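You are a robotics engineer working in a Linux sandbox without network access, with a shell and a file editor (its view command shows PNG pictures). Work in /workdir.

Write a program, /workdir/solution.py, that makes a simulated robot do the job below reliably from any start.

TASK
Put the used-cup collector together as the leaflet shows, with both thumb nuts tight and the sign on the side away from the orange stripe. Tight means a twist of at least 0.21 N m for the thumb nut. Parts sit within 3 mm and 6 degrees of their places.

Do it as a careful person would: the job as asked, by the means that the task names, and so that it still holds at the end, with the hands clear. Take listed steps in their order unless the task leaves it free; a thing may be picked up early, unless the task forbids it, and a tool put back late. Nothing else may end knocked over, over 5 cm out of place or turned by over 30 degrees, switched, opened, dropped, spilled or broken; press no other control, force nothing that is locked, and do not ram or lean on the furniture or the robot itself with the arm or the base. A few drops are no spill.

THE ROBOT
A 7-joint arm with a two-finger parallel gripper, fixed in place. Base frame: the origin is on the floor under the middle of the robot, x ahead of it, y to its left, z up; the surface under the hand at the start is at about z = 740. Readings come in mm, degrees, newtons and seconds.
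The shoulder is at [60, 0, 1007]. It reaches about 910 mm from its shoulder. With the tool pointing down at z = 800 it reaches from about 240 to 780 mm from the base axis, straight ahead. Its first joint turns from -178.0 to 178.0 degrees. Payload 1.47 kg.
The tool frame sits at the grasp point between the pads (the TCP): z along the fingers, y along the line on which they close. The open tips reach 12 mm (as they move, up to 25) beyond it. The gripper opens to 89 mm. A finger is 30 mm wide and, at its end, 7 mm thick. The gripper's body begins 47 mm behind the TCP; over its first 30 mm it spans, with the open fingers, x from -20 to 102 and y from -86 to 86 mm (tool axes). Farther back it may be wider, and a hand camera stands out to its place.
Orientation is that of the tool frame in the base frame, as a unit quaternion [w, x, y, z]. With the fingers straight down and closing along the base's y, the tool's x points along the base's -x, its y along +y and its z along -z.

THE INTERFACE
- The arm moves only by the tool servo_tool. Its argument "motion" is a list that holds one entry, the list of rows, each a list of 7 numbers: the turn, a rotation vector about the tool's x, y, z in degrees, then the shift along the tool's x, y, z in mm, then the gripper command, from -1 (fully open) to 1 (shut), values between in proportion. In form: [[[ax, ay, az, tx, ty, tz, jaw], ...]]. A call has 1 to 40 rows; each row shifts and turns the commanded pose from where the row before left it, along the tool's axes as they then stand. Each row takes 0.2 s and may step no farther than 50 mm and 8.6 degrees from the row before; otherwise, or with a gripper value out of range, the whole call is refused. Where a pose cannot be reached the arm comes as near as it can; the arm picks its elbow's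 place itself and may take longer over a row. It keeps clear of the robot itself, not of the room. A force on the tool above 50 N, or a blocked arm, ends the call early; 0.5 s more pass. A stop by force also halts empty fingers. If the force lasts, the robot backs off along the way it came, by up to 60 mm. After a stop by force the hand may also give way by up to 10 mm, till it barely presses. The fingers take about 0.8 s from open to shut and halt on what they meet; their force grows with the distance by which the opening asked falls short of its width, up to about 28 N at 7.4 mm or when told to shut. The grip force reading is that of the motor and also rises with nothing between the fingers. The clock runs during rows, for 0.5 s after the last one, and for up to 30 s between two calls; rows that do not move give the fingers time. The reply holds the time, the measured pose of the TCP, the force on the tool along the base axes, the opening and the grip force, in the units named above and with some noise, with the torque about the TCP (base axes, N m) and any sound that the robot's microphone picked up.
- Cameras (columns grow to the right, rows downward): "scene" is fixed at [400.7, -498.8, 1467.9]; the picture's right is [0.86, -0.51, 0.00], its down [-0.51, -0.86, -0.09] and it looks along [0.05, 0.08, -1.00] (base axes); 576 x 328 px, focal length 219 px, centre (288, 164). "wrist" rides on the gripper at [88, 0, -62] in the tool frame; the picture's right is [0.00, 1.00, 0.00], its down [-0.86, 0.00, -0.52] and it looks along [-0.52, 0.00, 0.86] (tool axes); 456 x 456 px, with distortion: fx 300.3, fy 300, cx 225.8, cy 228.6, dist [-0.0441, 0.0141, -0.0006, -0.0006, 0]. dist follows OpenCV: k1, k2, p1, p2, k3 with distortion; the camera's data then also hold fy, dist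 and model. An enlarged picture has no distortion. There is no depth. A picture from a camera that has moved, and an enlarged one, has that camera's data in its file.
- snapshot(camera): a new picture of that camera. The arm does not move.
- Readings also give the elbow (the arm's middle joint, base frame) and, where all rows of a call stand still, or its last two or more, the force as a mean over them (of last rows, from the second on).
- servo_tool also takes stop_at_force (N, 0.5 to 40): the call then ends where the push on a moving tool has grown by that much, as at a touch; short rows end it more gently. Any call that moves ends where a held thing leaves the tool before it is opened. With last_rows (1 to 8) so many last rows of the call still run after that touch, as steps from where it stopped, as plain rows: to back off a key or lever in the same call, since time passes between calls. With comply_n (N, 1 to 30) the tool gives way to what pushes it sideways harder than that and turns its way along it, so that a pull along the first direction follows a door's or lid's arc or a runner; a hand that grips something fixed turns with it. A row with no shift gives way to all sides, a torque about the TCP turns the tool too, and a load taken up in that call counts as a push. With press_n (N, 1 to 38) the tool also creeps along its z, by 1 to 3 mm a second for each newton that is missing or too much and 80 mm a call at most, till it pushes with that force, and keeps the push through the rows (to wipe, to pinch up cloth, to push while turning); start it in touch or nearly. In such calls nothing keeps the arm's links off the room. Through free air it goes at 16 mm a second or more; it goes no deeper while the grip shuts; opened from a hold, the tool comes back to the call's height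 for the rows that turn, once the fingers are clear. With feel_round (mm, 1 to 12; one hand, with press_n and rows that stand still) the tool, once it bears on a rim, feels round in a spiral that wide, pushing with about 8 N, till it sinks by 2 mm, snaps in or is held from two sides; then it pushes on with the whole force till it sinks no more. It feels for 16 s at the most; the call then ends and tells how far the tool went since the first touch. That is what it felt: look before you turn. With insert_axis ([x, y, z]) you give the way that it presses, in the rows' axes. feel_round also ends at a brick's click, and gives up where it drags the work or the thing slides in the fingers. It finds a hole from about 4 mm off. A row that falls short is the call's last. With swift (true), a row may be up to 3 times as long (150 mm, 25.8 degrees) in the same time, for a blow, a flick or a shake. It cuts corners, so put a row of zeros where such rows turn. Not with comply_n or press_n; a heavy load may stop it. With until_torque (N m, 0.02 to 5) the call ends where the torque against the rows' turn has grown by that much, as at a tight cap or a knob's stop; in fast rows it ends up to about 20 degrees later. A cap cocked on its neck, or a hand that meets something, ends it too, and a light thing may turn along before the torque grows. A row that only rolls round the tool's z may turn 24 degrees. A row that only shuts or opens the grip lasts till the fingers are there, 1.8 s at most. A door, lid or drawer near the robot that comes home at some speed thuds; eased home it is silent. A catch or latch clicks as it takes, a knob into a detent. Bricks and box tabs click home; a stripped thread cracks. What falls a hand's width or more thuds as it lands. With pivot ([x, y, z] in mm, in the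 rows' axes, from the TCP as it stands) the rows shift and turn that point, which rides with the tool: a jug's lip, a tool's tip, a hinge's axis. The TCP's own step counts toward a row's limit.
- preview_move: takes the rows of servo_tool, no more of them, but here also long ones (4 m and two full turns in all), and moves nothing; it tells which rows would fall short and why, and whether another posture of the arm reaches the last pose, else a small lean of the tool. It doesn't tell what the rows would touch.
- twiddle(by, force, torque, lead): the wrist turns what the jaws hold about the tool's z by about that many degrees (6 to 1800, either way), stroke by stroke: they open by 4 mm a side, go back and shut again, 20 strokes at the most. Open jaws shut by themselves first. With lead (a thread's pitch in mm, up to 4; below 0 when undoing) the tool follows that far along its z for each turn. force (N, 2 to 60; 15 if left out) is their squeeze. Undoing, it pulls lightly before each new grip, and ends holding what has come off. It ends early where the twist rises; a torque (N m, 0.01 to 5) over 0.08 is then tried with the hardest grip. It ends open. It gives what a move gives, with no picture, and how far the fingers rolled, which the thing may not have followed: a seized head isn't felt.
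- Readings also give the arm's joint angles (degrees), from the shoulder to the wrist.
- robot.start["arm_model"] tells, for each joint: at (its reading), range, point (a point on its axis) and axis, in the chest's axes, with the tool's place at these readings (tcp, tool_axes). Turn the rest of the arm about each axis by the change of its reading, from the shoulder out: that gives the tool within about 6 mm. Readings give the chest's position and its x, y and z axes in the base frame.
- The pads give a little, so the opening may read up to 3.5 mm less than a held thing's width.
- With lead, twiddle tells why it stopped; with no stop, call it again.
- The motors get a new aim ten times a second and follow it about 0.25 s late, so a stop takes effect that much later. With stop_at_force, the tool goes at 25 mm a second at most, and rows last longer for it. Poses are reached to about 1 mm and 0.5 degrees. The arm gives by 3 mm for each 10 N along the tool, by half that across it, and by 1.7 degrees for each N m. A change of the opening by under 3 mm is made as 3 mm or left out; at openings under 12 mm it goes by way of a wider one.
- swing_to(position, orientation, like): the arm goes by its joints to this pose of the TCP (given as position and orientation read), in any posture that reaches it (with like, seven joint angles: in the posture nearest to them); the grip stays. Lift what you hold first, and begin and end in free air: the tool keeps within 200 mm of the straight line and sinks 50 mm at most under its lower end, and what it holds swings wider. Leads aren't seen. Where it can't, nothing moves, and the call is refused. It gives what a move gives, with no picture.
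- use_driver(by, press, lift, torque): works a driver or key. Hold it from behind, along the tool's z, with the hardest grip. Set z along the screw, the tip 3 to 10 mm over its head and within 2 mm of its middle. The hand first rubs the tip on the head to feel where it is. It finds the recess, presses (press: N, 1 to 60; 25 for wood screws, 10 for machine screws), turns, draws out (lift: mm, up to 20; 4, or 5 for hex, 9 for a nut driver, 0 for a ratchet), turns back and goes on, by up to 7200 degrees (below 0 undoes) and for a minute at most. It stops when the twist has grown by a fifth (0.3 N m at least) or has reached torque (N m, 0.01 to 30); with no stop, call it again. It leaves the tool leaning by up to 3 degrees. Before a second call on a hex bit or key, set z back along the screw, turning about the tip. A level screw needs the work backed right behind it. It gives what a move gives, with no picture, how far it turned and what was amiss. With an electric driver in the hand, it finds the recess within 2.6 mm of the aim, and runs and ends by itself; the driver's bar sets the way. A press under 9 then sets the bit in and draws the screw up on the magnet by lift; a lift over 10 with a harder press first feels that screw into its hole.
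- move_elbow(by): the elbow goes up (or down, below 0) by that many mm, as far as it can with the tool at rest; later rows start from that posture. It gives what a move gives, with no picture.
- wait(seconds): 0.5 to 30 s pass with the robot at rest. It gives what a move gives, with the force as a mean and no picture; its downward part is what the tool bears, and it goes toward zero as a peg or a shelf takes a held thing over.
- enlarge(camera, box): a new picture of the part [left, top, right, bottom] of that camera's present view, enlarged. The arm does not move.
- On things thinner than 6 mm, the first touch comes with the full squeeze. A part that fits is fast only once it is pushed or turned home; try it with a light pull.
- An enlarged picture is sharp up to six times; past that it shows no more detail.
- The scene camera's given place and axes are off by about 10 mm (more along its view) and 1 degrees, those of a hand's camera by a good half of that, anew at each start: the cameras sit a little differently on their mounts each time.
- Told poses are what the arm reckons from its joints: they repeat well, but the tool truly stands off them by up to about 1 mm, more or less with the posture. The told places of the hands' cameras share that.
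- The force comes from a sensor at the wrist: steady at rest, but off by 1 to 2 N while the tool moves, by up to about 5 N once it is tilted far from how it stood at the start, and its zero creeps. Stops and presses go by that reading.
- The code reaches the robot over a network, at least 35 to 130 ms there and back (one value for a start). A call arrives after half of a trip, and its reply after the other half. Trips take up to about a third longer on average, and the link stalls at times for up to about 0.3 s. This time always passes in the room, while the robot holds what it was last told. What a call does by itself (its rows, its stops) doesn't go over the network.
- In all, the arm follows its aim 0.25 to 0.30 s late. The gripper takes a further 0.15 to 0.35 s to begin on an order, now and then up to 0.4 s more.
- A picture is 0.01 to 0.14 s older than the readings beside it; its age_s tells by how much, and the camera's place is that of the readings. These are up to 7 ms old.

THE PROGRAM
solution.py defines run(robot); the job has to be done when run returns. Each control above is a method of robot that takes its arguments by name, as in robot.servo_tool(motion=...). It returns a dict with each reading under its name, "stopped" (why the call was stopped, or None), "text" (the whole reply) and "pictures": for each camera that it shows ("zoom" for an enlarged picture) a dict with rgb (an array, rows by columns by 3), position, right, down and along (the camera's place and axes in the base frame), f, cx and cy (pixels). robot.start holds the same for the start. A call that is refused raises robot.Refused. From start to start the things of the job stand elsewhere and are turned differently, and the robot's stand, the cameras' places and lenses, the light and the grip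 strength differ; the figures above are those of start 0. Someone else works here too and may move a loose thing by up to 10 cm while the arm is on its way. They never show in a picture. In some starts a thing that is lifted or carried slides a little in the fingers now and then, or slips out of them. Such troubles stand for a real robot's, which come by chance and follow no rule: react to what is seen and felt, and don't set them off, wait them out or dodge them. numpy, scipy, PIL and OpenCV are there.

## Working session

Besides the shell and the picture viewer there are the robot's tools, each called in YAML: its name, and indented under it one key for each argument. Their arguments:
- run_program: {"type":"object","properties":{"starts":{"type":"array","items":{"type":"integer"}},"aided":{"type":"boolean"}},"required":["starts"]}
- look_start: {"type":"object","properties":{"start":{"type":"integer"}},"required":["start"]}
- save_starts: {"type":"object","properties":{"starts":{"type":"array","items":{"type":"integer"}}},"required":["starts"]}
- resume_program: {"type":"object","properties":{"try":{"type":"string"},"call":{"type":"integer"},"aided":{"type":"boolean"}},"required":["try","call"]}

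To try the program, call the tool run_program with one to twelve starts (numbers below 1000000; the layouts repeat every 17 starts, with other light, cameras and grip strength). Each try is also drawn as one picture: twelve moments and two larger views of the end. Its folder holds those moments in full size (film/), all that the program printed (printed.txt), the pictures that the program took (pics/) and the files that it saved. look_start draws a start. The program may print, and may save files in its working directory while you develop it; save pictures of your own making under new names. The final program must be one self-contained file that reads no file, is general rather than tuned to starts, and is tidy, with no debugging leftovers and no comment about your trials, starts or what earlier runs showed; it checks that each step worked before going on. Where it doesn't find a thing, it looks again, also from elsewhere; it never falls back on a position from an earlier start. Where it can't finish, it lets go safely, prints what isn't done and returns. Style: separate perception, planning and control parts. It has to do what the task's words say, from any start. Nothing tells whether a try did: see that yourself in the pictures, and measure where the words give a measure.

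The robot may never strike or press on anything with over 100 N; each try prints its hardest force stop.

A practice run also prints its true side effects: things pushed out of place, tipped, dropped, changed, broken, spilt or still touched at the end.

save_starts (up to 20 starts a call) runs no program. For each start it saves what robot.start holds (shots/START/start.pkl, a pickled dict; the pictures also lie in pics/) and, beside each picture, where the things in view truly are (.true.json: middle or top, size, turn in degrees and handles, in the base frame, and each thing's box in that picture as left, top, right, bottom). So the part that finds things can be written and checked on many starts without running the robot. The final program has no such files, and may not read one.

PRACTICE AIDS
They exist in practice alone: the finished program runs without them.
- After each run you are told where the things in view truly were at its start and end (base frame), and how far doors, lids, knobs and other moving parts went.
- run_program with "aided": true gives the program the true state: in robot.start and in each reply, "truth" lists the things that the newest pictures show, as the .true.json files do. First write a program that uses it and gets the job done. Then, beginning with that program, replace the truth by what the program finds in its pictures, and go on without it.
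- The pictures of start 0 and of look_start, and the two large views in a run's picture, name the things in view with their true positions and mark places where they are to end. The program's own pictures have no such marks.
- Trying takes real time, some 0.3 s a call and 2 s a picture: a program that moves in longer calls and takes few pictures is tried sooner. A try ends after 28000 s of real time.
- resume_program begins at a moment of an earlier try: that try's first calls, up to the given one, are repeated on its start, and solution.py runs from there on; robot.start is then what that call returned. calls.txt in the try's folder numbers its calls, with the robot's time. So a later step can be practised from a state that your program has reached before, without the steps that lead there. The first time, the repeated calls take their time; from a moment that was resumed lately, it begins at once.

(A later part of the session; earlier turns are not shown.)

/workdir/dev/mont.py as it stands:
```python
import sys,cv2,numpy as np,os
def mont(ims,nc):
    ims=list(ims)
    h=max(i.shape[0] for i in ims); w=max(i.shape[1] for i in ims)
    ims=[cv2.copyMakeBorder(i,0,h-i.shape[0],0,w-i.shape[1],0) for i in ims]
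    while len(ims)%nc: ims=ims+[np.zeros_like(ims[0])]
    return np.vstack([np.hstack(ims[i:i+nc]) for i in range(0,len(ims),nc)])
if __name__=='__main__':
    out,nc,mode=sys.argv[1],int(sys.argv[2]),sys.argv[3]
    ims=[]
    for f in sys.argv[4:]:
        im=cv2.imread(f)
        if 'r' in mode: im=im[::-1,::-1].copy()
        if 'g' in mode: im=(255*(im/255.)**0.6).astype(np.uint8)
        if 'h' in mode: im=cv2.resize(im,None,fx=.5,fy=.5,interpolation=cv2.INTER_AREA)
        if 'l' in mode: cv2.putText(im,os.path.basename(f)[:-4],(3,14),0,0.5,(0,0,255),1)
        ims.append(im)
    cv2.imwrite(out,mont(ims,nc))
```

run_program:
  starts: [182,183,184,185,186,187,188,189,190,191]

```text
start 182: the program ran to its end; ended at 1045 s after 462 calls; force stops 0; side effects: none; picture: runs/049_start182/film.png
truly, at the start (base frame, mm): drain bottle middle [495.0, -273.0, 800.0], turned -6.0 degrees; top plate middle [269.0, -12.0, 760.0], turned -91.0 degrees; cup tube middle [351.0, 252.0, 805.0], turned 170.0 degrees; cup tube middle [498.0, 317.0, 805.0], turned 59.0 degrees; drain funnel middle [454.0, -332.0, 760.0], turned 110.0 degrees; strainer middle [345.0, -241.0, 752.0], turned -108.0 degrees; cup sign middle [367.0, -385.0, 795.0], turned -90.0 degrees; thumb nut middle [246.0, -379.0, 747.0], turned 42.0 degrees; thumb nut middle [585.0, -378.0, 747.0], turned 82.0 degrees; cup collector leaflet middle [644.0, -50.0, 973.0], turned -90.0 degrees; cup collector base middle [460.0, -50.0, 824.0], turned -90.0 degrees; tap bonnet middle [430.0, 420.0, 763.0], turned -90.0 degrees
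truly, at the end (base frame, mm): top plate middle [460.0, -50.0, 895.0], turned -90.0 degrees; cup tube middle [460.0, -132.0, 819.0], turned 78.0 degrees; cup tube middle [459.0, 32.0, 819.0], turned 177.0 degrees; drain funnel middle [459.0, -50.0, 903.0], turned 30.0 degrees; strainer middle [459.0, -50.0, 939.0], turned 147.0 degrees; cup sign middle [506.0, -49.0, 945.0], turned -90.0 degrees; thumb nut middle [459.0, 97.0, 897.0], turned 124.0 degrees; thumb nut middle [460.0, -197.0, 897.0], turned 95.0 degrees; cup collector leaflet middle [644.0, -50.0, 973.0], turned -90.0 degrees; cup collector base middle [460.0, -50.0, 824.0], turned -90.0 degrees
truly, parts that move: brown tea-break box left inner wall turns from 90 (shut) to 0 (open) degrees: 0 at the start, 0 to 0 on the way, 0 at the end
The collector is put together.

start 183: the program ran to its end; ended at 1183 s after 525 calls; force stops 0; side effects: none; picture: runs/049_start183/film.png
truly, at the start (base frame, mm): drain bottle middle [244.0, -627.0, 800.0], turned 120.0 degrees; top plate middle [279.0, -350.0, 761.0], turned -135.0 degrees; cup tube middle [571.0, -87.0, 805.0], turned 170.0 degrees; cup tube middle [600.0, -268.0, 805.0], turned 100.0 degrees; drain funnel middle [256.0, -765.0, 775.0], turned -28.0 degrees; strainer middle [178.0, -574.0, 752.0], turned -104.0 degrees; cup sign middle [93.0, -637.0, 795.0], turned -135.0 degrees; thumb nut middle [97.0, -486.0, 747.0], turned 118.0 degrees; thumb nut middle [149.0, -664.0, 747.0], turned -146.0 degrees; tap bonnet middle [707.0, -113.0, 763.0], turned -135.0 degrees; drip float middle [643.0, 35.0, 752.0], turned -135.0 degrees; grey tap button middle [700.0, -21.0, 748.0], turned -135.0 degrees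; cup collector base middle [396.0, -467.0, 824.0], turned -135.0 degrees; tap plunger middle [788.0, -89.0, 768.0], turned -135.0 degrees; tap spring middle [785.0, 14.0, 748.0], turned -135.0 degrees
truly, at the end (base frame, mm): top plate middle [396.0, -466.0, 895.0], turned -135.0 degrees; cup tube middle [454.0, -409.0, 819.0], turned -7.0 degrees; cup tube middle [338.0, -524.0, 819.0], turned -170.0 degrees; drain funnel middle [396.0, -466.0, 903.0], turned 28.0 degrees; strainer middle [396.0, -465.0, 939.0], turned 135.0 degrees; cup sign middle [427.0, -497.0, 945.0], turned -135.0 degrees; thumb nut middle [500.0, -363.0, 897.0], turned -131.0 degrees; thumb nut middle [292.0, -570.0, 897.0], turned -154.0 degrees; cup collector leaflet middle [524.0, -597.0, 973.0], turned -136.0 degrees; cup collector base middle [396.0, -467.0, 824.0], turned -135.0 degrees
truly, parts that move: brown tea-break box left inner wall turns from 90 (shut) to 0 (open) degrees: 0 at the start, 0 to 0 on the way, 0 at the end
Trying again: the arm was stopped on its way (stopped in row 4: the held thing left the tool; the commanded pose is now the measured one).
Trying again: the drain funnel is not where it was.
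The collector is put together.

start 184: the program ran to its end; ended at 1125 s after 482 calls; force stops 0; side effects: none; picture: runs/049_start184/film.png
truly, at the start (base frame, mm): drain bottle middle [222.0, -612.0, 800.0], turned -27.0 degrees; top plate middle [279.0, -350.0, 761.0], turned -135.0 degrees; cup tube middle [509.0, -143.0, 805.0], turned 15.0 degrees; cup tube middle [676.0, -342.0, 805.0], turned -135.0 degrees; drain funnel middle [208.0, -743.0, 775.0], turned -75.0 degrees; strainer middle [163.0, -566.0, 752.0], turned -135.0 degrees; cup sign middle [93.0, -637.0, 795.0], turned -135.0 degrees; thumb nut middle [108.0, -473.0, 747.0], turned 138.0 degrees; thumb nut middle [63.0, -594.0, 747.0], turned -72.0 degrees; cup collector base middle [396.0, -467.0, 824.0], turned -135.0 degrees; cup collector leaflet middle [531.0, -591.0, 973.0], turned -135.0 degrees
truly, at the end (base frame, mm): top plate middle [396.0, -467.0, 895.0], turned -135.0 degrees; cup tube middle [454.0, -408.0, 819.0], turned 60.0 degrees; cup tube middle [337.0, -524.0, 819.0], turned 138.0 degrees; drain funnel middle [396.0, -467.0, 903.0], turned 30.0 degrees; strainer middle [396.0, -467.0, 939.0], turned -15.0 degrees; cup sign middle [428.0, -499.0, 945.0], turned 45.0 degrees; thumb nut middle [292.0, -570.0, 897.0], turned -139.0 degrees; thumb nut middle [500.0, -363.0, 897.0], turned 163.0 degrees; cup collector leaflet middle [531.0, -591.0, 973.0], turned -135.0 degrees; cup collector base middle [396.0, -467.0, 824.0], turned -135.0 degrees
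truly, parts that move: brown tea-break box left inner wall turns from 90 (shut) to 0 (open) degrees: 0 at the start, 0 to 0 on the way, 0 at the end; brown tea-break box left wall top turns from 90 (shut) to 0 (open) degrees: 0 at the start, 0 to 0 on the way, 0 at the end; brown tea-break box left outer wall turns from 90 (shut) to 0 (open) degrees: -0 at the start, -0 to -0 on the way, -0 at the end; brown tea-break box left back ear turns from 90 (shut) to 0 (open) degrees: 0 at the start, 0 to 0 on the way, 0 at the end; brown tea-break box left lid wing turns from 90 (shut) to 0 (open) degrees: 0 at the start, 0 to 0 on the way, 0 at the end
Trying again: the arm was stopped on its way (the held thing left the tool; the commanded pose is now the measured one).
The collector is put together.

start 185: the program ran to its end; ended at 970 s after 435 calls; force stops 0; side effects: none; picture: runs/049_start185/film.png
truly, at the start (base frame, mm): drain bottle middle [128.0, -605.0, 800.0], turned -10.0 degrees; top plate middle [216.0, -357.0, 761.0], turned -139.0 degrees; cup tube middle [430.0, -205.0, 805.0], turned 5.0 degrees; cup tube middle [600.0, -300.0, 805.0], turned 131.0 degrees; drain funnel middle [179.0, -715.0, 775.0], turned 48.0 degrees; strainer middle [70.0, -670.0, 752.0], turned 166.0 degrees; cup sign middle [22.0, -637.0, 795.0], turned -135.0 degrees; thumb nut middle [48.0, -568.0, 747.0], turned -94.0 degrees; thumb nut middle [-12.0, -545.0, 747.0], turned -129.0 degrees; green tea pack middle [-141.0, -721.0, 749.0], turned -131.0 degrees
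truly, at the end (base frame, mm): top plate middle [324.0, -466.0, 895.0], turned -135.0 degrees; cup tube middle [267.0, -524.0, 819.0], turned -128.0 degrees; cup tube middle [383.0, -408.0, 819.0], turned -34.0 degrees; drain funnel middle [325.0, -466.0, 903.0], turned 108.0 degrees; strainer middle [325.0, -467.0, 939.0], turned 136.0 degrees; cup sign middle [357.0, -498.0, 945.0], turned -134.0 degrees; thumb nut middle [221.0, -570.0, 897.0], turned -110.0 degrees; thumb nut middle [429.0, -362.0, 897.0], turned -78.0 degrees; cup collector leaflet middle [455.0, -597.0, 973.0], turned -135.0 degrees; cup collector base middle [325.0, -466.0, 824.0], turned -135.0 degrees
truly, parts that move: brown tea-break box left inner wall turns from 90 (shut) to 0 (open) degrees: 0 at the start, 0 to 0 on the way, 0 at the end; brown tea-break box left wall top turns from 90 (shut) to 0 (open) degrees: 0 at the start, 0 to 0 on the way, 0 at the end; brown tea-break box left outer wall turns from 90 (shut) to 0 (open) degrees: -0 at the start, -0 to -0 on the way, -0 at the end; brown tea-break box left back ear turns from 90 (shut) to 0 (open) degrees: 0 at the start, 0 to 0 on the way, 0 at the end; brown tea-break box left lid wing turns from 90 (shut) to 0 (open) degrees: 0 at the start, 0 to 0 on the way, 0 at the end
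The collector is put together.

start 186: the program ran to its end; ended at 1021 s after 433 calls; force stops 0; side effects: none; picture: runs/049_start186/film.png
truly, at the start (base frame, mm): drain bottle middle [233.0, -586.0, 800.0], turned -26.0 degrees; top plate middle [315.0, -315.0, 761.0], turned -135.0 degrees; cup tube middle [557.0, -57.0, 805.0], turned 65.0 degrees; cup tube middle [588.0, -217.0, 805.0], turned 42.0 degrees; drain funnel middle [51.0, -597.0, 775.0], turned -177.0 degrees; strainer middle [233.0, -704.0, 752.0], turned 123.0 degrees; cup sign middle [128.0, -602.0, 795.0], turned -135.0 degrees; thumb nut middle [151.0, -514.0, 747.0], turned -141.0 degrees; thumb nut middle [112.0, -454.0, 747.0], turned -17.0 degrees; green tea pack middle [-36.0, -686.0, 749.0], turned -131.0 degrees
truly, at the end (base frame, mm): top plate middle [431.0, -430.0, 895.0], turned -135.0 degrees; cup tube middle [490.0, -373.0, 819.0], turned -86.0 degrees; cup tube middle [372.0, -489.0, 819.0], turned -168.0 degrees; drain funnel middle [431.0, -431.0, 903.0], turned 48.0 degrees; strainer middle [430.0, -431.0, 939.0], turned 33.0 degrees; cup sign middle [463.0, -463.0, 945.0], turned 45.0 degrees; thumb nut middle [327.0, -535.0, 897.0], turned 7.0 degrees; thumb nut middle [535.0, -327.0, 897.0], turned 122.0 degrees; cup collector leaflet middle [564.0, -554.0, 973.0], turned -135.0 degrees; cup collector base middle [431.0, -431.0, 824.0], turned -135.0 degrees
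truly, parts that move: brown tea-break box left inner wall turns from 90 (shut) to 0 (open) degrees: 0 at the start, 0 to 0 on the way, 0 at the end; brown tea-break box left wall top turns from 90 (shut) to 0 (open) degrees: 0 at the start, 0 to 0 on the way, 0 at the end; brown tea-break box left lid wing turns from 90 (shut) to 0 (open) degrees: 0 at the start, 0 to 0 on the way, 0 at the end; brown tea-break box left outer wall turns from 90 (shut) to 0 (open) degrees: -0 at the start, -0 to -0 on the way, -0 at the end
The collector is put together.

start 187: the program ran to its end; ended at 1418 s after 645 calls; force stops 0; side effects: none; picture: runs/049_start187/film.png
truly, at the start (base frame, mm): drain bottle middle [173.0, -573.0, 800.0], turned -164.0 degrees; top plate middle [220.0, -269.0, 761.0], turned 44.0 degrees; cup tube middle [388.0, -100.0, 805.0], turned -139.0 degrees; cup tube middle [614.0, -239.0, 805.0], turned 16.0 degrees; drain funnel middle [81.0, -691.0, 759.0], turned -26.0 degrees; strainer middle [23.0, -477.0, 752.0], turned -57.0 degrees; cup sign middle [22.0, -567.0, 795.0], turned -135.0 degrees; thumb nut middle [111.0, -524.0, 747.0], turned -105.0 degrees; thumb nut middle [60.0, -407.0, 747.0], turned -39.0 degrees; cup collector base middle [325.0, -396.0, 824.0], turned -135.0 degrees; cup collector leaflet middle [455.0, -526.0, 973.0], turned -135.0 degrees; tap bonnet middle [636.0, -43.0, 763.0], turned -135.0 degrees
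truly, at the end (base frame, mm): top plate middle [325.0, -396.0, 895.0], turned -135.0 degrees; cup tube middle [268.0, -454.0, 819.0], turned -169.0 degrees; cup tube middle [383.0, -338.0, 819.0], turned -74.0 degrees; drain funnel middle [326.0, -396.0, 903.0], turned -61.0 degrees; strainer middle [325.0, -397.0, 939.0], turned -12.0 degrees; cup sign middle [355.0, -427.0, 945.0], turned 45.0 degrees; thumb nut middle [221.0, -500.0, 897.0], turned 10.0 degrees; thumb nut middle [429.0, -292.0, 897.0], turned -65.0 degrees; cup collector leaflet middle [455.0, -526.0, 973.0], turned -135.0 degrees; cup collector base middle [325.0, -396.0, 824.0], turned -135.0 degrees
truly, parts that move: brown tea-break box left inner wall turns from 90 (shut) to 0 (open) degrees: 0 at the start, 0 to 0 on the way, 0 at the end; brown tea-break box left wall top turns from 90 (shut) to 0 (open) degrees: 0 at the start, 0 to 0 on the way, 0 at the end; brown tea-break box left outer wall turns from 90 (shut) to 0 (open) degrees: -0 at the start, -0 to -0 on the way, -0 at the end
Trying again: the arm was stopped on its way (the held thing left the tool; the commanded pose is now the measured one).
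Trying again: a thumb nut has not taken the full twist.
Trying again: the arm was stopped on its way (stopped in row 3: the held thing left the tool; the commanded pose is now the measured one).
The collector is put together.

start 188: the program ran to its end; ended at 1873 s after 779 calls; force stops 0; side effects: none; picture: runs/049_start188/film.png
truly, at the start (base frame, mm): drain bottle middle [630.0, -399.0, 800.0], turned 131.0 degrees; top plate middle [345.0, -100.0, 761.0], turned -90.0 degrees; cup tube middle [399.0, 204.0, 805.0], turned 103.0 degrees; cup tube middle [567.0, 241.0, 805.0], turned 72.0 degrees; drain funnel middle [487.0, -455.0, 775.0], turned 10.0 degrees; strainer middle [464.0, -345.0, 752.0], turned 20.0 degrees; cup sign middle [417.0, -435.0, 795.0], turned -90.0 degrees; thumb nut middle [315.0, -321.0, 747.0], turned -78.0 degrees; thumb nut middle [348.0, -438.0, 747.0], turned -19.0 degrees; cup collector leaflet middle [694.0, -100.0, 973.0], turned -90.0 degrees; cup collector base middle [510.0, -100.0, 824.0], turned -90.0 degrees
truly, at the end (base frame, mm): drain bottle middle [510.0, -100.0, 814.0], turned 116.0 degrees; top plate middle [509.0, -99.0, 895.0], turned -90.0 degrees; cup tube middle [510.0, -182.0, 819.0], turned -48.0 degrees; cup tube middle [510.0, -18.0, 819.0], turned -49.0 degrees; drain funnel middle [510.0, -100.0, 903.0], turned -80.0 degrees; strainer middle [509.0, -100.0, 939.0], turned -130.0 degrees; cup sign middle [554.0, -99.0, 945.0], turned 90.0 degrees; thumb nut middle [510.0, -247.0, 897.0], turned 116.0 degrees; thumb nut middle [510.0, 47.0, 897.0], turned 171.0 degrees; cup collector leaflet middle [694.0, -100.0, 973.0], turned -90.0 degrees; cup collector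 base middle [510.0, -100.0, 824.0], turned -90.0 degrees
truly, parts that move: brown tea-break box left inner wall turns from 90 (shut) to 0 (open) degrees: 0 at the start, 0 to 0 on the way, 0 at the end
Trying again: the thumb nut is not where it was.
The collector is put together.

start 189: the program ran to its end; ended at 1354 s after 610 calls; force stops 0; side effects: none; picture: runs/049_start189/film.png
truly, at the start (base frame, mm): drain bottle middle [671.0, -295.0, 800.0], turned -123.0 degrees; top plate middle [495.0, -50.0, 761.0], turned -90.0 degrees; cup tube middle [510.0, 325.0, 805.0], turned -92.0 degrees; cup tube middle [769.0, 315.0, 805.0], turned -126.0 degrees; drain funnel middle [790.0, -342.0, 775.0], turned 96.0 degrees; strainer middle [575.0, -270.0, 752.0], turned -141.0 degrees; cup sign middle [567.0, -385.0, 795.0], turned -90.0 degrees; thumb nut middle [472.0, -291.0, 747.0], turned -132.0 degrees; thumb nut middle [616.0, -371.0, 747.0], turned 69.0 degrees; cup collector base middle [660.0, -50.0, 824.0], turned -90.0 degrees
truly, at the end (base frame, mm): drain bottle middle [660.0, -50.0, 814.0], turned 73.0 degrees; top plate middle [660.0, -50.0, 895.0], turned -90.0 degrees; cup tube middle [660.0, 32.0, 819.0], turned -66.0 degrees; cup tube middle [660.0, -132.0, 819.0], turned -83.0 degrees; drain funnel middle [660.0, -49.0, 903.0], turned 50.0 degrees; strainer middle [660.0, -49.0, 939.0], turned 23.0 degrees; cup sign middle [706.0, -50.0, 945.0], turned -90.0 degrees; thumb nut middle [660.0, 97.0, 897.0], turned 44.0 degrees; thumb nut middle [660.0, -197.0, 897.0], turned -56.0 degrees; cup collector leaflet middle [844.0, -50.0, 973.0], turned -90.0 degrees; cup collector base middle [660.0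, -50.0, 824.0], turned -90.0 degrees
truly, parts that move: brown tea-break box left inner wall turns from 90 (shut) to 0 (open) degrees: 0 at the start, 0 to 0 on the way, 0 at the end; brown tea-break box left back ear turns from 90 (shut) to 0 (open) degrees: 0 at the start, 0 to 0 on the way, 0 at the end; brown tea-break box left lid wing turns from 90 (shut) to 0 (open) degrees: 0 at the start, 0 to 0 on the way, 0 at the end; brown tea-break box left outer wall turns from 90 (shut) to 0 (open) degrees: -0 at the start, -0 to -0 on the way, -0 at the end
Trying again: the arm was stopped on its way (the held thing left the tool; the commanded pose is now the measured one).
Trying again: the arm was stopped on its way (the held thing left the tool; the commanded pose is now the measured one).
Trying again: the arm was stopped on its way (stopped in row 3: the held thing left the tool; the commanded pose is now the measured one).
The collector is put together.

start 190: the program ran to its end; ended at 789 s after 358 calls; force stops 0; side effects: none; picture: runs/049_start190/film.png
truly, at the start (base frame, mm): drain bottle middle [485.0, -409.0, 800.0], turned -89.0 degrees; top plate middle [345.0, -150.0, 761.0], turned -90.0 degrees; cup tube middle [348.0, 191.0, 805.0], turned -2.0 degrees; cup tube middle [520.0, 173.0, 805.0], turned 160.0 degrees; drain funnel middle [568.0, -462.0, 775.0], turned 166.0 degrees; strainer middle [363.0, -370.0, 752.0], turned -82.0 degrees; cup sign middle [417.0, -485.0, 795.0], turned -90.0 degrees; thumb nut middle [289.0, -414.0, 747.0], turned 53.0 degrees; thumb nut middle [348.0, -452.0, 747.0], turned -136.0 degrees; cup collector leaflet middle [691.0, -152.0, 973.0], turned -90.0 degrees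; cup collector base middle [510.0, -150.0, 824.0], turned -90.0 degrees
truly, at the end (base frame, mm): drain bottle middle [541.0, -53.0, 813.0], turned -26.0 degrees; top plate middle [504.0, -63.0, 895.0], turned -87.0 degrees; cup tube middle [500.0, 20.0, 819.0], turned -6.0 degrees; cup tube middle [507.0, -144.0, 819.0], turned -93.0 degrees; drain funnel middle [568.0, -462.0, 775.0], turned 166.0 degrees; strainer middle [363.0, -370.0, 752.0], turned -82.0 degrees; cup sign middle [417.0, -485.0, 795.0], turned -90.0 degrees; thumb nut middle [497.0, 84.0, 899.0], turned 47.0 degrees; thumb nut middle [510.0, -209.0, 897.0], turned 5.0 degrees; cup collector leaflet middle [702.0, -150.0, 973.0], turned -90.0 degrees; cup collector base middle [503.0, -62.0, 824.0], turned -88.0 degrees
truly, parts that move: brown tea-break box left inner wall turns from 90 (shut) to 0 (open) degrees: 0 at the start, 0 to 0 on the way, 0 at the end; brown tea-break box left outer wall turns from 90 (shut) to 0 (open) degrees: -0 at the start, -0 to -0 on the way, -0 at the end; brown tea-break box left back ear turns from 90 (shut) to 0 (open) degrees: 0 at the start, 0 to 0 on the way, 0 at the end; brown tea-break box left lid wing turns from 90 (shut) to 0 (open) degrees: 0 at the start, 0 to 0 on the way, 0 at the end
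Trying again: no post shows in a thumb nut.
Trying again: no post shows in a thumb nut.
Trying again: no post shows in a thumb nut.
Trying again: no post shows in a thumb nut.
Trying again: no post shows in a thumb nut.
Trying again: no post shows in a thumb nut.
Stopped: no post shows in a thumb nut. Not done: the thumb nuts, the funnel, the strainer, the sign.

start 191: the program ran to its end; ended at 1648 s after 732 calls; force stops 0; side effects: none; picture: runs/049_start191/film.png
truly, at the start (base frame, mm): drain bottle middle [208.0, -571.0, 800.0], turned -100.0 degrees; top plate middle [308.0, -262.0, 761.0], turned 48.0 degrees; cup tube middle [502.0, -57.0, 805.0], turned 3.0 degrees; cup tube middle [583.0, -201.0, 805.0], turned 163.0 degrees; drain funnel middle [300.0, -774.0, 775.0], turned -23.0 degrees; strainer middle [225.0, -687.0, 752.0], turned -166.0 degrees; cup sign middle [93.0, -567.0, 795.0], turned -135.0 degrees; thumb nut middle [141.0, -429.0, 747.0], turned -65.0 degrees; thumb nut middle [60.0, -474.0, 747.0], turned 115.0 degrees; green tea pack middle [-71.0, -651.0, 749.0], turned -131.0 degrees; brown tea-break box left inner wall middle [-243.0, -656.0, 741.0], turned to 0.0 degrees (shut 90.0, open 0.0); brown tea-break box left wall top middle [-267.0, -681.0, 741.0], turned to 0.0 degrees (shut 90.0, open 0.0); brown tea-break box left outer wall middle [-292.0, -705.0, 741.0], turned to -0.0 degrees (shut 90.0, open 0.0)
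truly, at the end (base frame, mm): top plate middle [395.0, -396.0, 895.0], turned -135.0 degrees; cup tube middle [454.0, -338.0, 819.0], turned 33.0 degrees; cup tube middle [338.0, -454.0, 819.0], turned 148.0 degrees; drain funnel middle [395.0, -397.0, 903.0], turned -68.0 degrees; strainer middle [396.0, -397.0, 939.0], turned 14.0 degrees; cup sign middle [426.0, -428.0, 945.0], turned -135.0 degrees; thumb nut middle [292.0, -500.0, 897.0], turned 35.0 degrees; thumb nut middle [500.0, -292.0, 897.0], turned -164.0 degrees; cup collector leaflet middle [526.0, -526.0, 973.0], turned -135.0 degrees; cup collector base middle [396.0, -396.0, 824.0], turned -135.0 degrees
truly, parts that move: brown tea-break box left inner wall turns from 90 (shut) to 0 (open) degrees: 0 at the start, 0 to 0 on the way, 0 at the end; brown tea-break box left wall top turns from 90 (shut) to 0 (open) degrees: 0 at the start, 0 to 0 on the way, 0 at the end; brown tea-break box left outer wall turns from 90 (shut) to 0 (open) degrees: -0 at the start, -0 to -0 on the way, -0 at the end
Trying again: the cup tube is not where it was.
Trying again: the arm was stopped on its way (the held thing left the tool; the commanded pose is now the measured one).
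Trying again: the fingers met something on the way to the sign.
Trying again: the fingers met something on the way to the sign.
Trying again: the fingers met something on the way to the sign.
Trying again: the arm was stopped on its way (the held thing left the tool; the commanded pose is now the measured one).
Trying again: the arm was stopped on its way (the held thing left the tool; the commanded pose is now the measured one).
The collector is put together.
```

View /workdir/runs/049_start190/film.png

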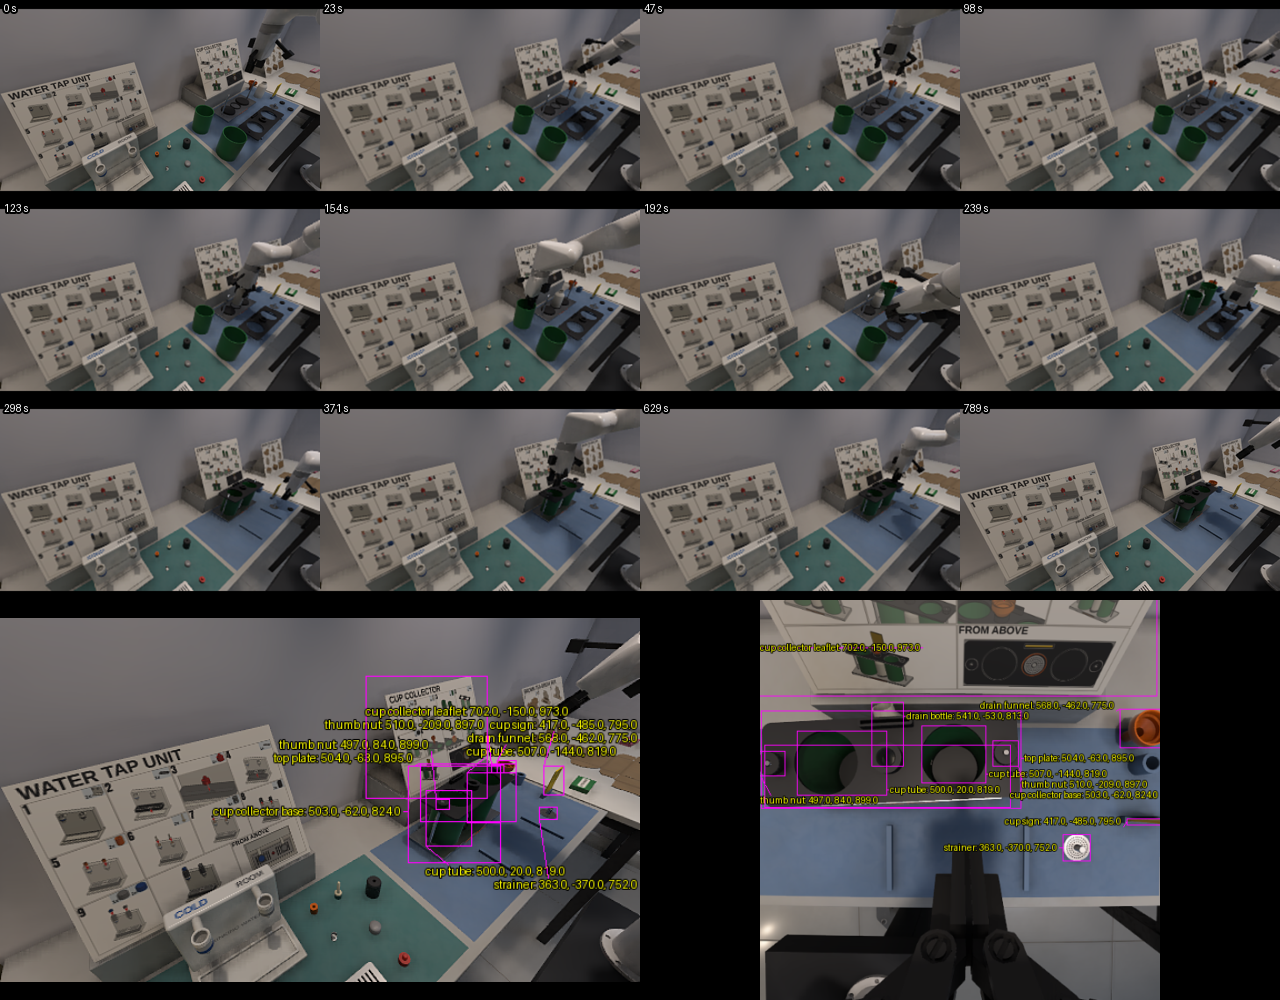

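```bash
cd /workdir/runs/049_start190; awk '{printf "%s %s %s; ", $1,$2,$4}' calls.txt | cut -c1-9000; echo; ls pics | grep png | tr '\n' ' '
```

```text
1 1.0 servo_tool; 2 4.4 swing_to; 3 5.5 wait; 4 5.5 enlarge; 5 9.9 wait; 6 9.9 enlarge; 7 12.0 swing_to; 8 12.7 servo_tool; 9 13.8 wait; 10 13.8 enlarge; 11 17.6 swing_to; 12 18.4 servo_tool; 13 19.4 wait; 14 19.4 enlarge; 15 21.7 swing_to; 16 22.4 servo_tool; 17 23.5 wait; 18 23.5 enlarge; 19 26.4 swing_to; 20 27.9 servo_tool; 21 29.0 wait; 22 29.0 enlarge; 23 30.8 swing_to; 24 31.5 servo_tool; 25 32.6 wait; 26 32.6 enlarge; 27 35.1 swing_to; 28 35.8 servo_tool; 29 36.9 wait; 30 36.9 enlarge; 31 41.7 swing_to; 32 42.4 servo_tool; 33 43.5 wait; 34 43.5 enlarge; 35 45.5 swing_to; 36 46.2 servo_tool; 37 47.3 wait; 38 47.3 enlarge; 39 79.9 swing_to; 40 81.4 servo_tool; 41 82.4 wait; 42 82.5 enlarge; 43 85.9 swing_to; 44 86.7 servo_tool; 45 87.7 wait; 46 87.8 enlarge; 47 91.1 swing_to; 48 92.6 servo_tool; 49 93.6 wait; 50 93.7 enlarge; 51 97.8 servo_tool; 52 99.8 swing_to; 53 100.9 servo_tool; 54 102.1 wait; 55 102.2 enlarge; 56 103.2 servo_tool; 57 106.8 servo_tool; 58 108.8 servo_tool; 59 110.2 servo_tool; 60 111.3 servo_tool; 61 112.4 wait; 62 112.4 enlarge; 63 115.2 swing_to; 64 116.2 swing_to; 65 117.3 swing_to; 66 118.3 swing_to; 67 119.2 swing_to; 68 120.0 servo_tool; 69 121.0 wait; 70 121.1 enlarge; 71 122.6 servo_tool; 72 125.0 servo_tool; 73 126.4 servo_tool; 74 128.6 servo_tool; 75 129.6 wait; 76 129.6 enlarge; 77 132.6 swing_to; 78 133.3 servo_tool; 79 134.4 wait; 80 134.4 enlarge; 81 137.8 swing_to; 82 138.6 servo_tool; 83 139.7 wait; 84 139.7 enlarge; 85 142.2 servo_tool; 86 144.3 swing_to; 87 145.3 servo_tool; 88 146.3 wait; 89 146.3 enlarge; 90 147.4 servo_tool; 91 149.7 servo_tool; 92 151.5 servo_tool; 93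 152.8 servo_tool; 94 154.0 servo_tool; 95 155.1 wait; 96 155.1 enlarge; 97 158.9 swing_to; 98 160.1 swing_to; 99 161.7 swing_to; 100 163.2 swing_to; 101 164.9 swing_to; 102 166.8 swing_to; 103 167.5 servo_tool; 104 168.6 wait; 105 168.6 enlarge; 106 170.2 servo_tool; 107 172.8 servo_tool; 108 174.4 servo_tool; 109 176.7 servo_tool; 110 177.8 wait; 111 177.8 enlarge; 112 181.3 swing_to; 113 182.0 servo_tool; 114 183.1 wait; 115 183.1 enlarge; 116 187.8 swing_to; 117 188.5 servo_tool; 118 189.6 wait; 119 189.6 enlarge; 120 192.3 servo_tool; 121 194.3 swing_to; 122 195.3 servo_tool; 123 196.3 wait; 124 196.4 enlarge; 125 197.4 servo_tool; 126 199.7 servo_tool; 127 201.3 servo_tool; 128 202.7 servo_tool; 129 203.8 servo_tool; 130 204.8 wait; 131 204.9 enlarge; 132 208.3 swing_to; 133 210.1 swing_to; 134 211.2 swing_to; 135 212.3 swing_to; 136 213.1 servo_tool; 137 214.1 wait; 138 214.2 enlarge; 139 215.5 servo_tool; 140 218.1 servo_tool; 141 219.6 servo_tool; 142 221.8 servo_tool; 143 222.9 wait; 144 222.9 enlarge; 145 226.5 swing_to; 146 227.3 servo_tool; 147 228.3 wait; 148 228.3 enlarge; 149 231.2 swing_to; 150 231.9 servo_tool; 151 233.0 wait; 152 233.0 enlarge; 153 235.7 servo_tool; 154 239.1 swing_to; 155 240.1 servo_tool; 156 241.1 wait; 157 241.2 enlarge; 158 242.8 servo_tool; 159 244.6 servo_tool; 160 246.0 servo_tool; 161 247.3 servo_tool; 162 248.5 servo_tool; 163 249.5 wait; 164 249.6 enlarge; 165 253.9 swing_to; 166 254.9 swing_to; 167 255.8 swing_to; 168 256.8 swing_to; 169 257.5 servo_tool; 170 258.6 wait; 171 258.6 enlarge; 172 261.2 servo_tool; 173 264.2 servo_tool; 174 265.6 servo_tool; 175 267.8 servo_tool; 176 268.8 wait; 177 268.9 enlarge; 178 273.2 swing_to; 179 273.9 servo_tool; 180 275.0 wait; 181 275.0 enlarge; 182 279.0 swing_to; 183 279.8 servo_tool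; 184 280.8 wait; 185 280.9 enlarge; 186 283.0 servo_tool; 187 288.8 swing_to; 188 290.4 servo_tool; 189 291.4 wait; 190 291.5 enlarge; 191 292.5 servo_tool; 192 294.1 servo_tool; 193 295.6 servo_tool; 194 297.0 servo_tool; 195 298.1 servo_tool; 196 299.2 wait; 197 299.2 enlarge; 198 303.0 swing_to; 199 304.9 swing_to; 200 306.9 swing_to; 201 307.8 swing_to; 202 308.6 swing_to; 203 309.4 servo_tool; 204 310.4 wait; 205 310.5 enlarge; 206 311.7 servo_tool; 207 314.0 servo_tool; 208 315.4 servo_tool; 209 317.6 servo_tool; 210 318.6 wait; 211 318.7 enlarge; 212 321.2 swing_to; 213 322.0 servo_tool; 214 323.0 wait; 215 323.1 enlarge; 216 327.9 swing_to; 217 328.7 servo_tool; 218 329.7 wait; 219 329.8 enlarge; 220 331.6 servo_tool; 221 336.4 swing_to; 222 337.9 servo_tool; 223 339.0 wait; 224 339.0 enlarge; 225 340.1 servo_tool; 226 341.8 servo_tool; 227 343.2 servo_tool; 228 344.5 servo_tool; 229 345.8 servo_tool; 230 346.9 wait; 231 346.9 enlarge; 232 351.9 swing_to; 233 353.0 swing_to; 234 354.1 swing_to; 235 355.0 swing_to; 236 356.0 swing_to; 237 357.0 swing_to; 238 358.0 swing_to; 239 359.8 swing_to; 240 360.8 swing_to; 241 361.6 swing_to; 242 362.4 servo_tool; 243 363.4 wait; 244 363.5 enlarge; 245 364.7 servo_tool; 246 367.1 servo_tool; 247 368.4 servo_tool; 248 370.6 servo_tool; 249 371.7 wait; 250 371.7 enlarge; 251 373.0 servo_tool; 252 377.6 swing_to; 253 378.4 servo_tool; 254 380.7 servo_tool; 255 436.2 twiddle; 256 437.3 wait; 257 437.3 enlarge; 258 438.3 servo_tool; 259 439.5 servo_tool; 260 444.4 swing_to; 261 445.1 servo_tool; 262 446.7 servo_tool; 263 500.4 twiddle; 264 501.4 wait; 265 501.5 enlarge; 266 502.5 servo_tool; 267 503.6 servo_tool; 268 508.9 swing_to; 269 509.6 servo_tool; 270 511.2 servo_tool; 271 564.8 twiddle; 272 565.9 wait; 273 565.9 enlarge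; 274 566.9 servo_tool; 275 568.1 servo_tool; 276 572.9 swing_to; 277 574.4 servo_tool; 278 576.0 servo_tool; 279 629.2 twiddle; 280 630.2 wait; 281 630.3 enlarge; 282 631.3 servo_tool; 283 632.5 servo_tool; 284 637.0 swing_to; 285 637.8 servo_tool; 286 639.3 servo_tool; 287 702.9 twiddle; 288 703.9 wait; 289 704.0 enlarge; 290 705.0 servo_tool; 291 706.1 servo_tool; 292 707.6 servo_tool; 293 711.5 swing_to; 294 712.3 servo_tool; 295 713.6 servo_tool; 296 716.3 twiddle; 297 717.3 wait; 298 717.4 enlarge; 299 718.4 servo_tool; 300 719.6 wait; 301 721.2 servo_tool; 302 722.5 swing_to; 303 723.2 servo_tool; 304 724.6 servo_tool; 305 727.3 twiddle; 306 728.3 wait; 307 728.4 enlarge; 308 729.3 servo_tool; 309 730.5 wait; 310 732.2 servo_tool; 311 733.5 swing_to; 312 734.2 servo_tool; 313 735.6 servo_tool; 314 738.2 twiddle; 315 739.3 wait; 316 739.3 enlarge; 317 740.3 servo_tool; 318 741.5 wait; 319 743.4 servo_tool; 320 744.6 swing_to; 321 745.4 servo_tool; 322 746.7 servo_tool; 323 749.4 twiddle; 324 750.4 wait; 325 750.5 enlarge; 326 751.5 servo_tool; 327 752.7 wait; 328 754.3 servo_tool; 329 755.6 swing_to; 330 756.3 servo_tool; 331 757.7 servo_tool; 332 760.4 twiddle; 333 761.4 wait; 334 761.4 enlarge; 335 762.4 servo_tool; 336 763.6 wait; 337 765.3 servo_tool; 338 766.5 swing_to; 339 767.3 servo_tool; 340 768.7 servo_tool; 341 771.3 twiddle; 342 772.4 wait; 343 772.4 enlarge; 344 773.4 servo_tool; 345 774.6 wait; 346 776.2 servo_tool; 347 777.5 swing_to; 348 778.3 servo_tool; 349 779.6 servo_tool; 350 782.3 twiddle; 351 783.3 wait; 352 783.4 enlarge; 353 784.4 servo_tool; 354 785.6 wait; 355 787.6 swing_to; 356 788.4 servo_tool; 357 789.4 wait; 358 789.4 enlarge; 

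000_scene.png 000_wrist.png 005_zoom.png 007_zoom.png 012_zoom.png 017_zoom.png 022_zoom.png 027_zoom.png 031_zoom.png 036_zoom.png 041_zoom.png 046_zoom.png 051_zoom.png 056_zoom.png 061_zoom.png 067_zoom.png 076_zoom.png 085_zoom.png 093_zoom.png 097_zoom.png 102_zoom.png 108_zoom.png 116_zoom.png 126_zoom.png 133_zoom.png 138_zoom.png 142_zoom.png 148_zoom.png 156_zoom.png 164_zoom.png 170_zoom.png 175_zoom.png 179_zoom.png 185_zoom.png 192_zoom.png 200_zoom.png 207_zoom.png 211_zoom.png 215_zoom.png 221_zoom.png 229_zoom.png 237_zoom.png 244_zoom.png 248_zoom.png 252_zoom.png 258_zoom.png 265_zoom.png 279_zoom.png 286_zoom.png 294_zoom.png 303_zoom.png 312_zoom.png 321_zoom.png 330_zoom.png 339_zoom.png 348_zoom.png 357_zoom.png 367_zoom.png 376_zoom.png 385_zoom.png 395_zoom.png 401_zoom.png 
```

```bash
cd /workdir/dev; P=../runs/049_start190/pics; F=$(ls $P/*_zoom.png | sed -n '1,24p'); python mont.py /tmp/a190.png 6 gl $F; F=$(ls $P/*_zoom.png | sed -n '25,48p'); python mont.py /tmp/b190.png 6 gl $F;  F=$(ls $P/*_zoom.png | sed -n '49,62p'); python mont.py /tmp/c190.png 5 gl $F; python -c "
import cv2
for n in 'abc':
    im=cv2.imread('/tmp/%s190.png'%n); s=1900/im.shape[1]; cv2.imwrite('/tmp/%s190.png'%n,cv2.resize(im,None,fx=s,fy=s,interpolation=cv2.INTER_AREA))"
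```

```text
(no output)
```

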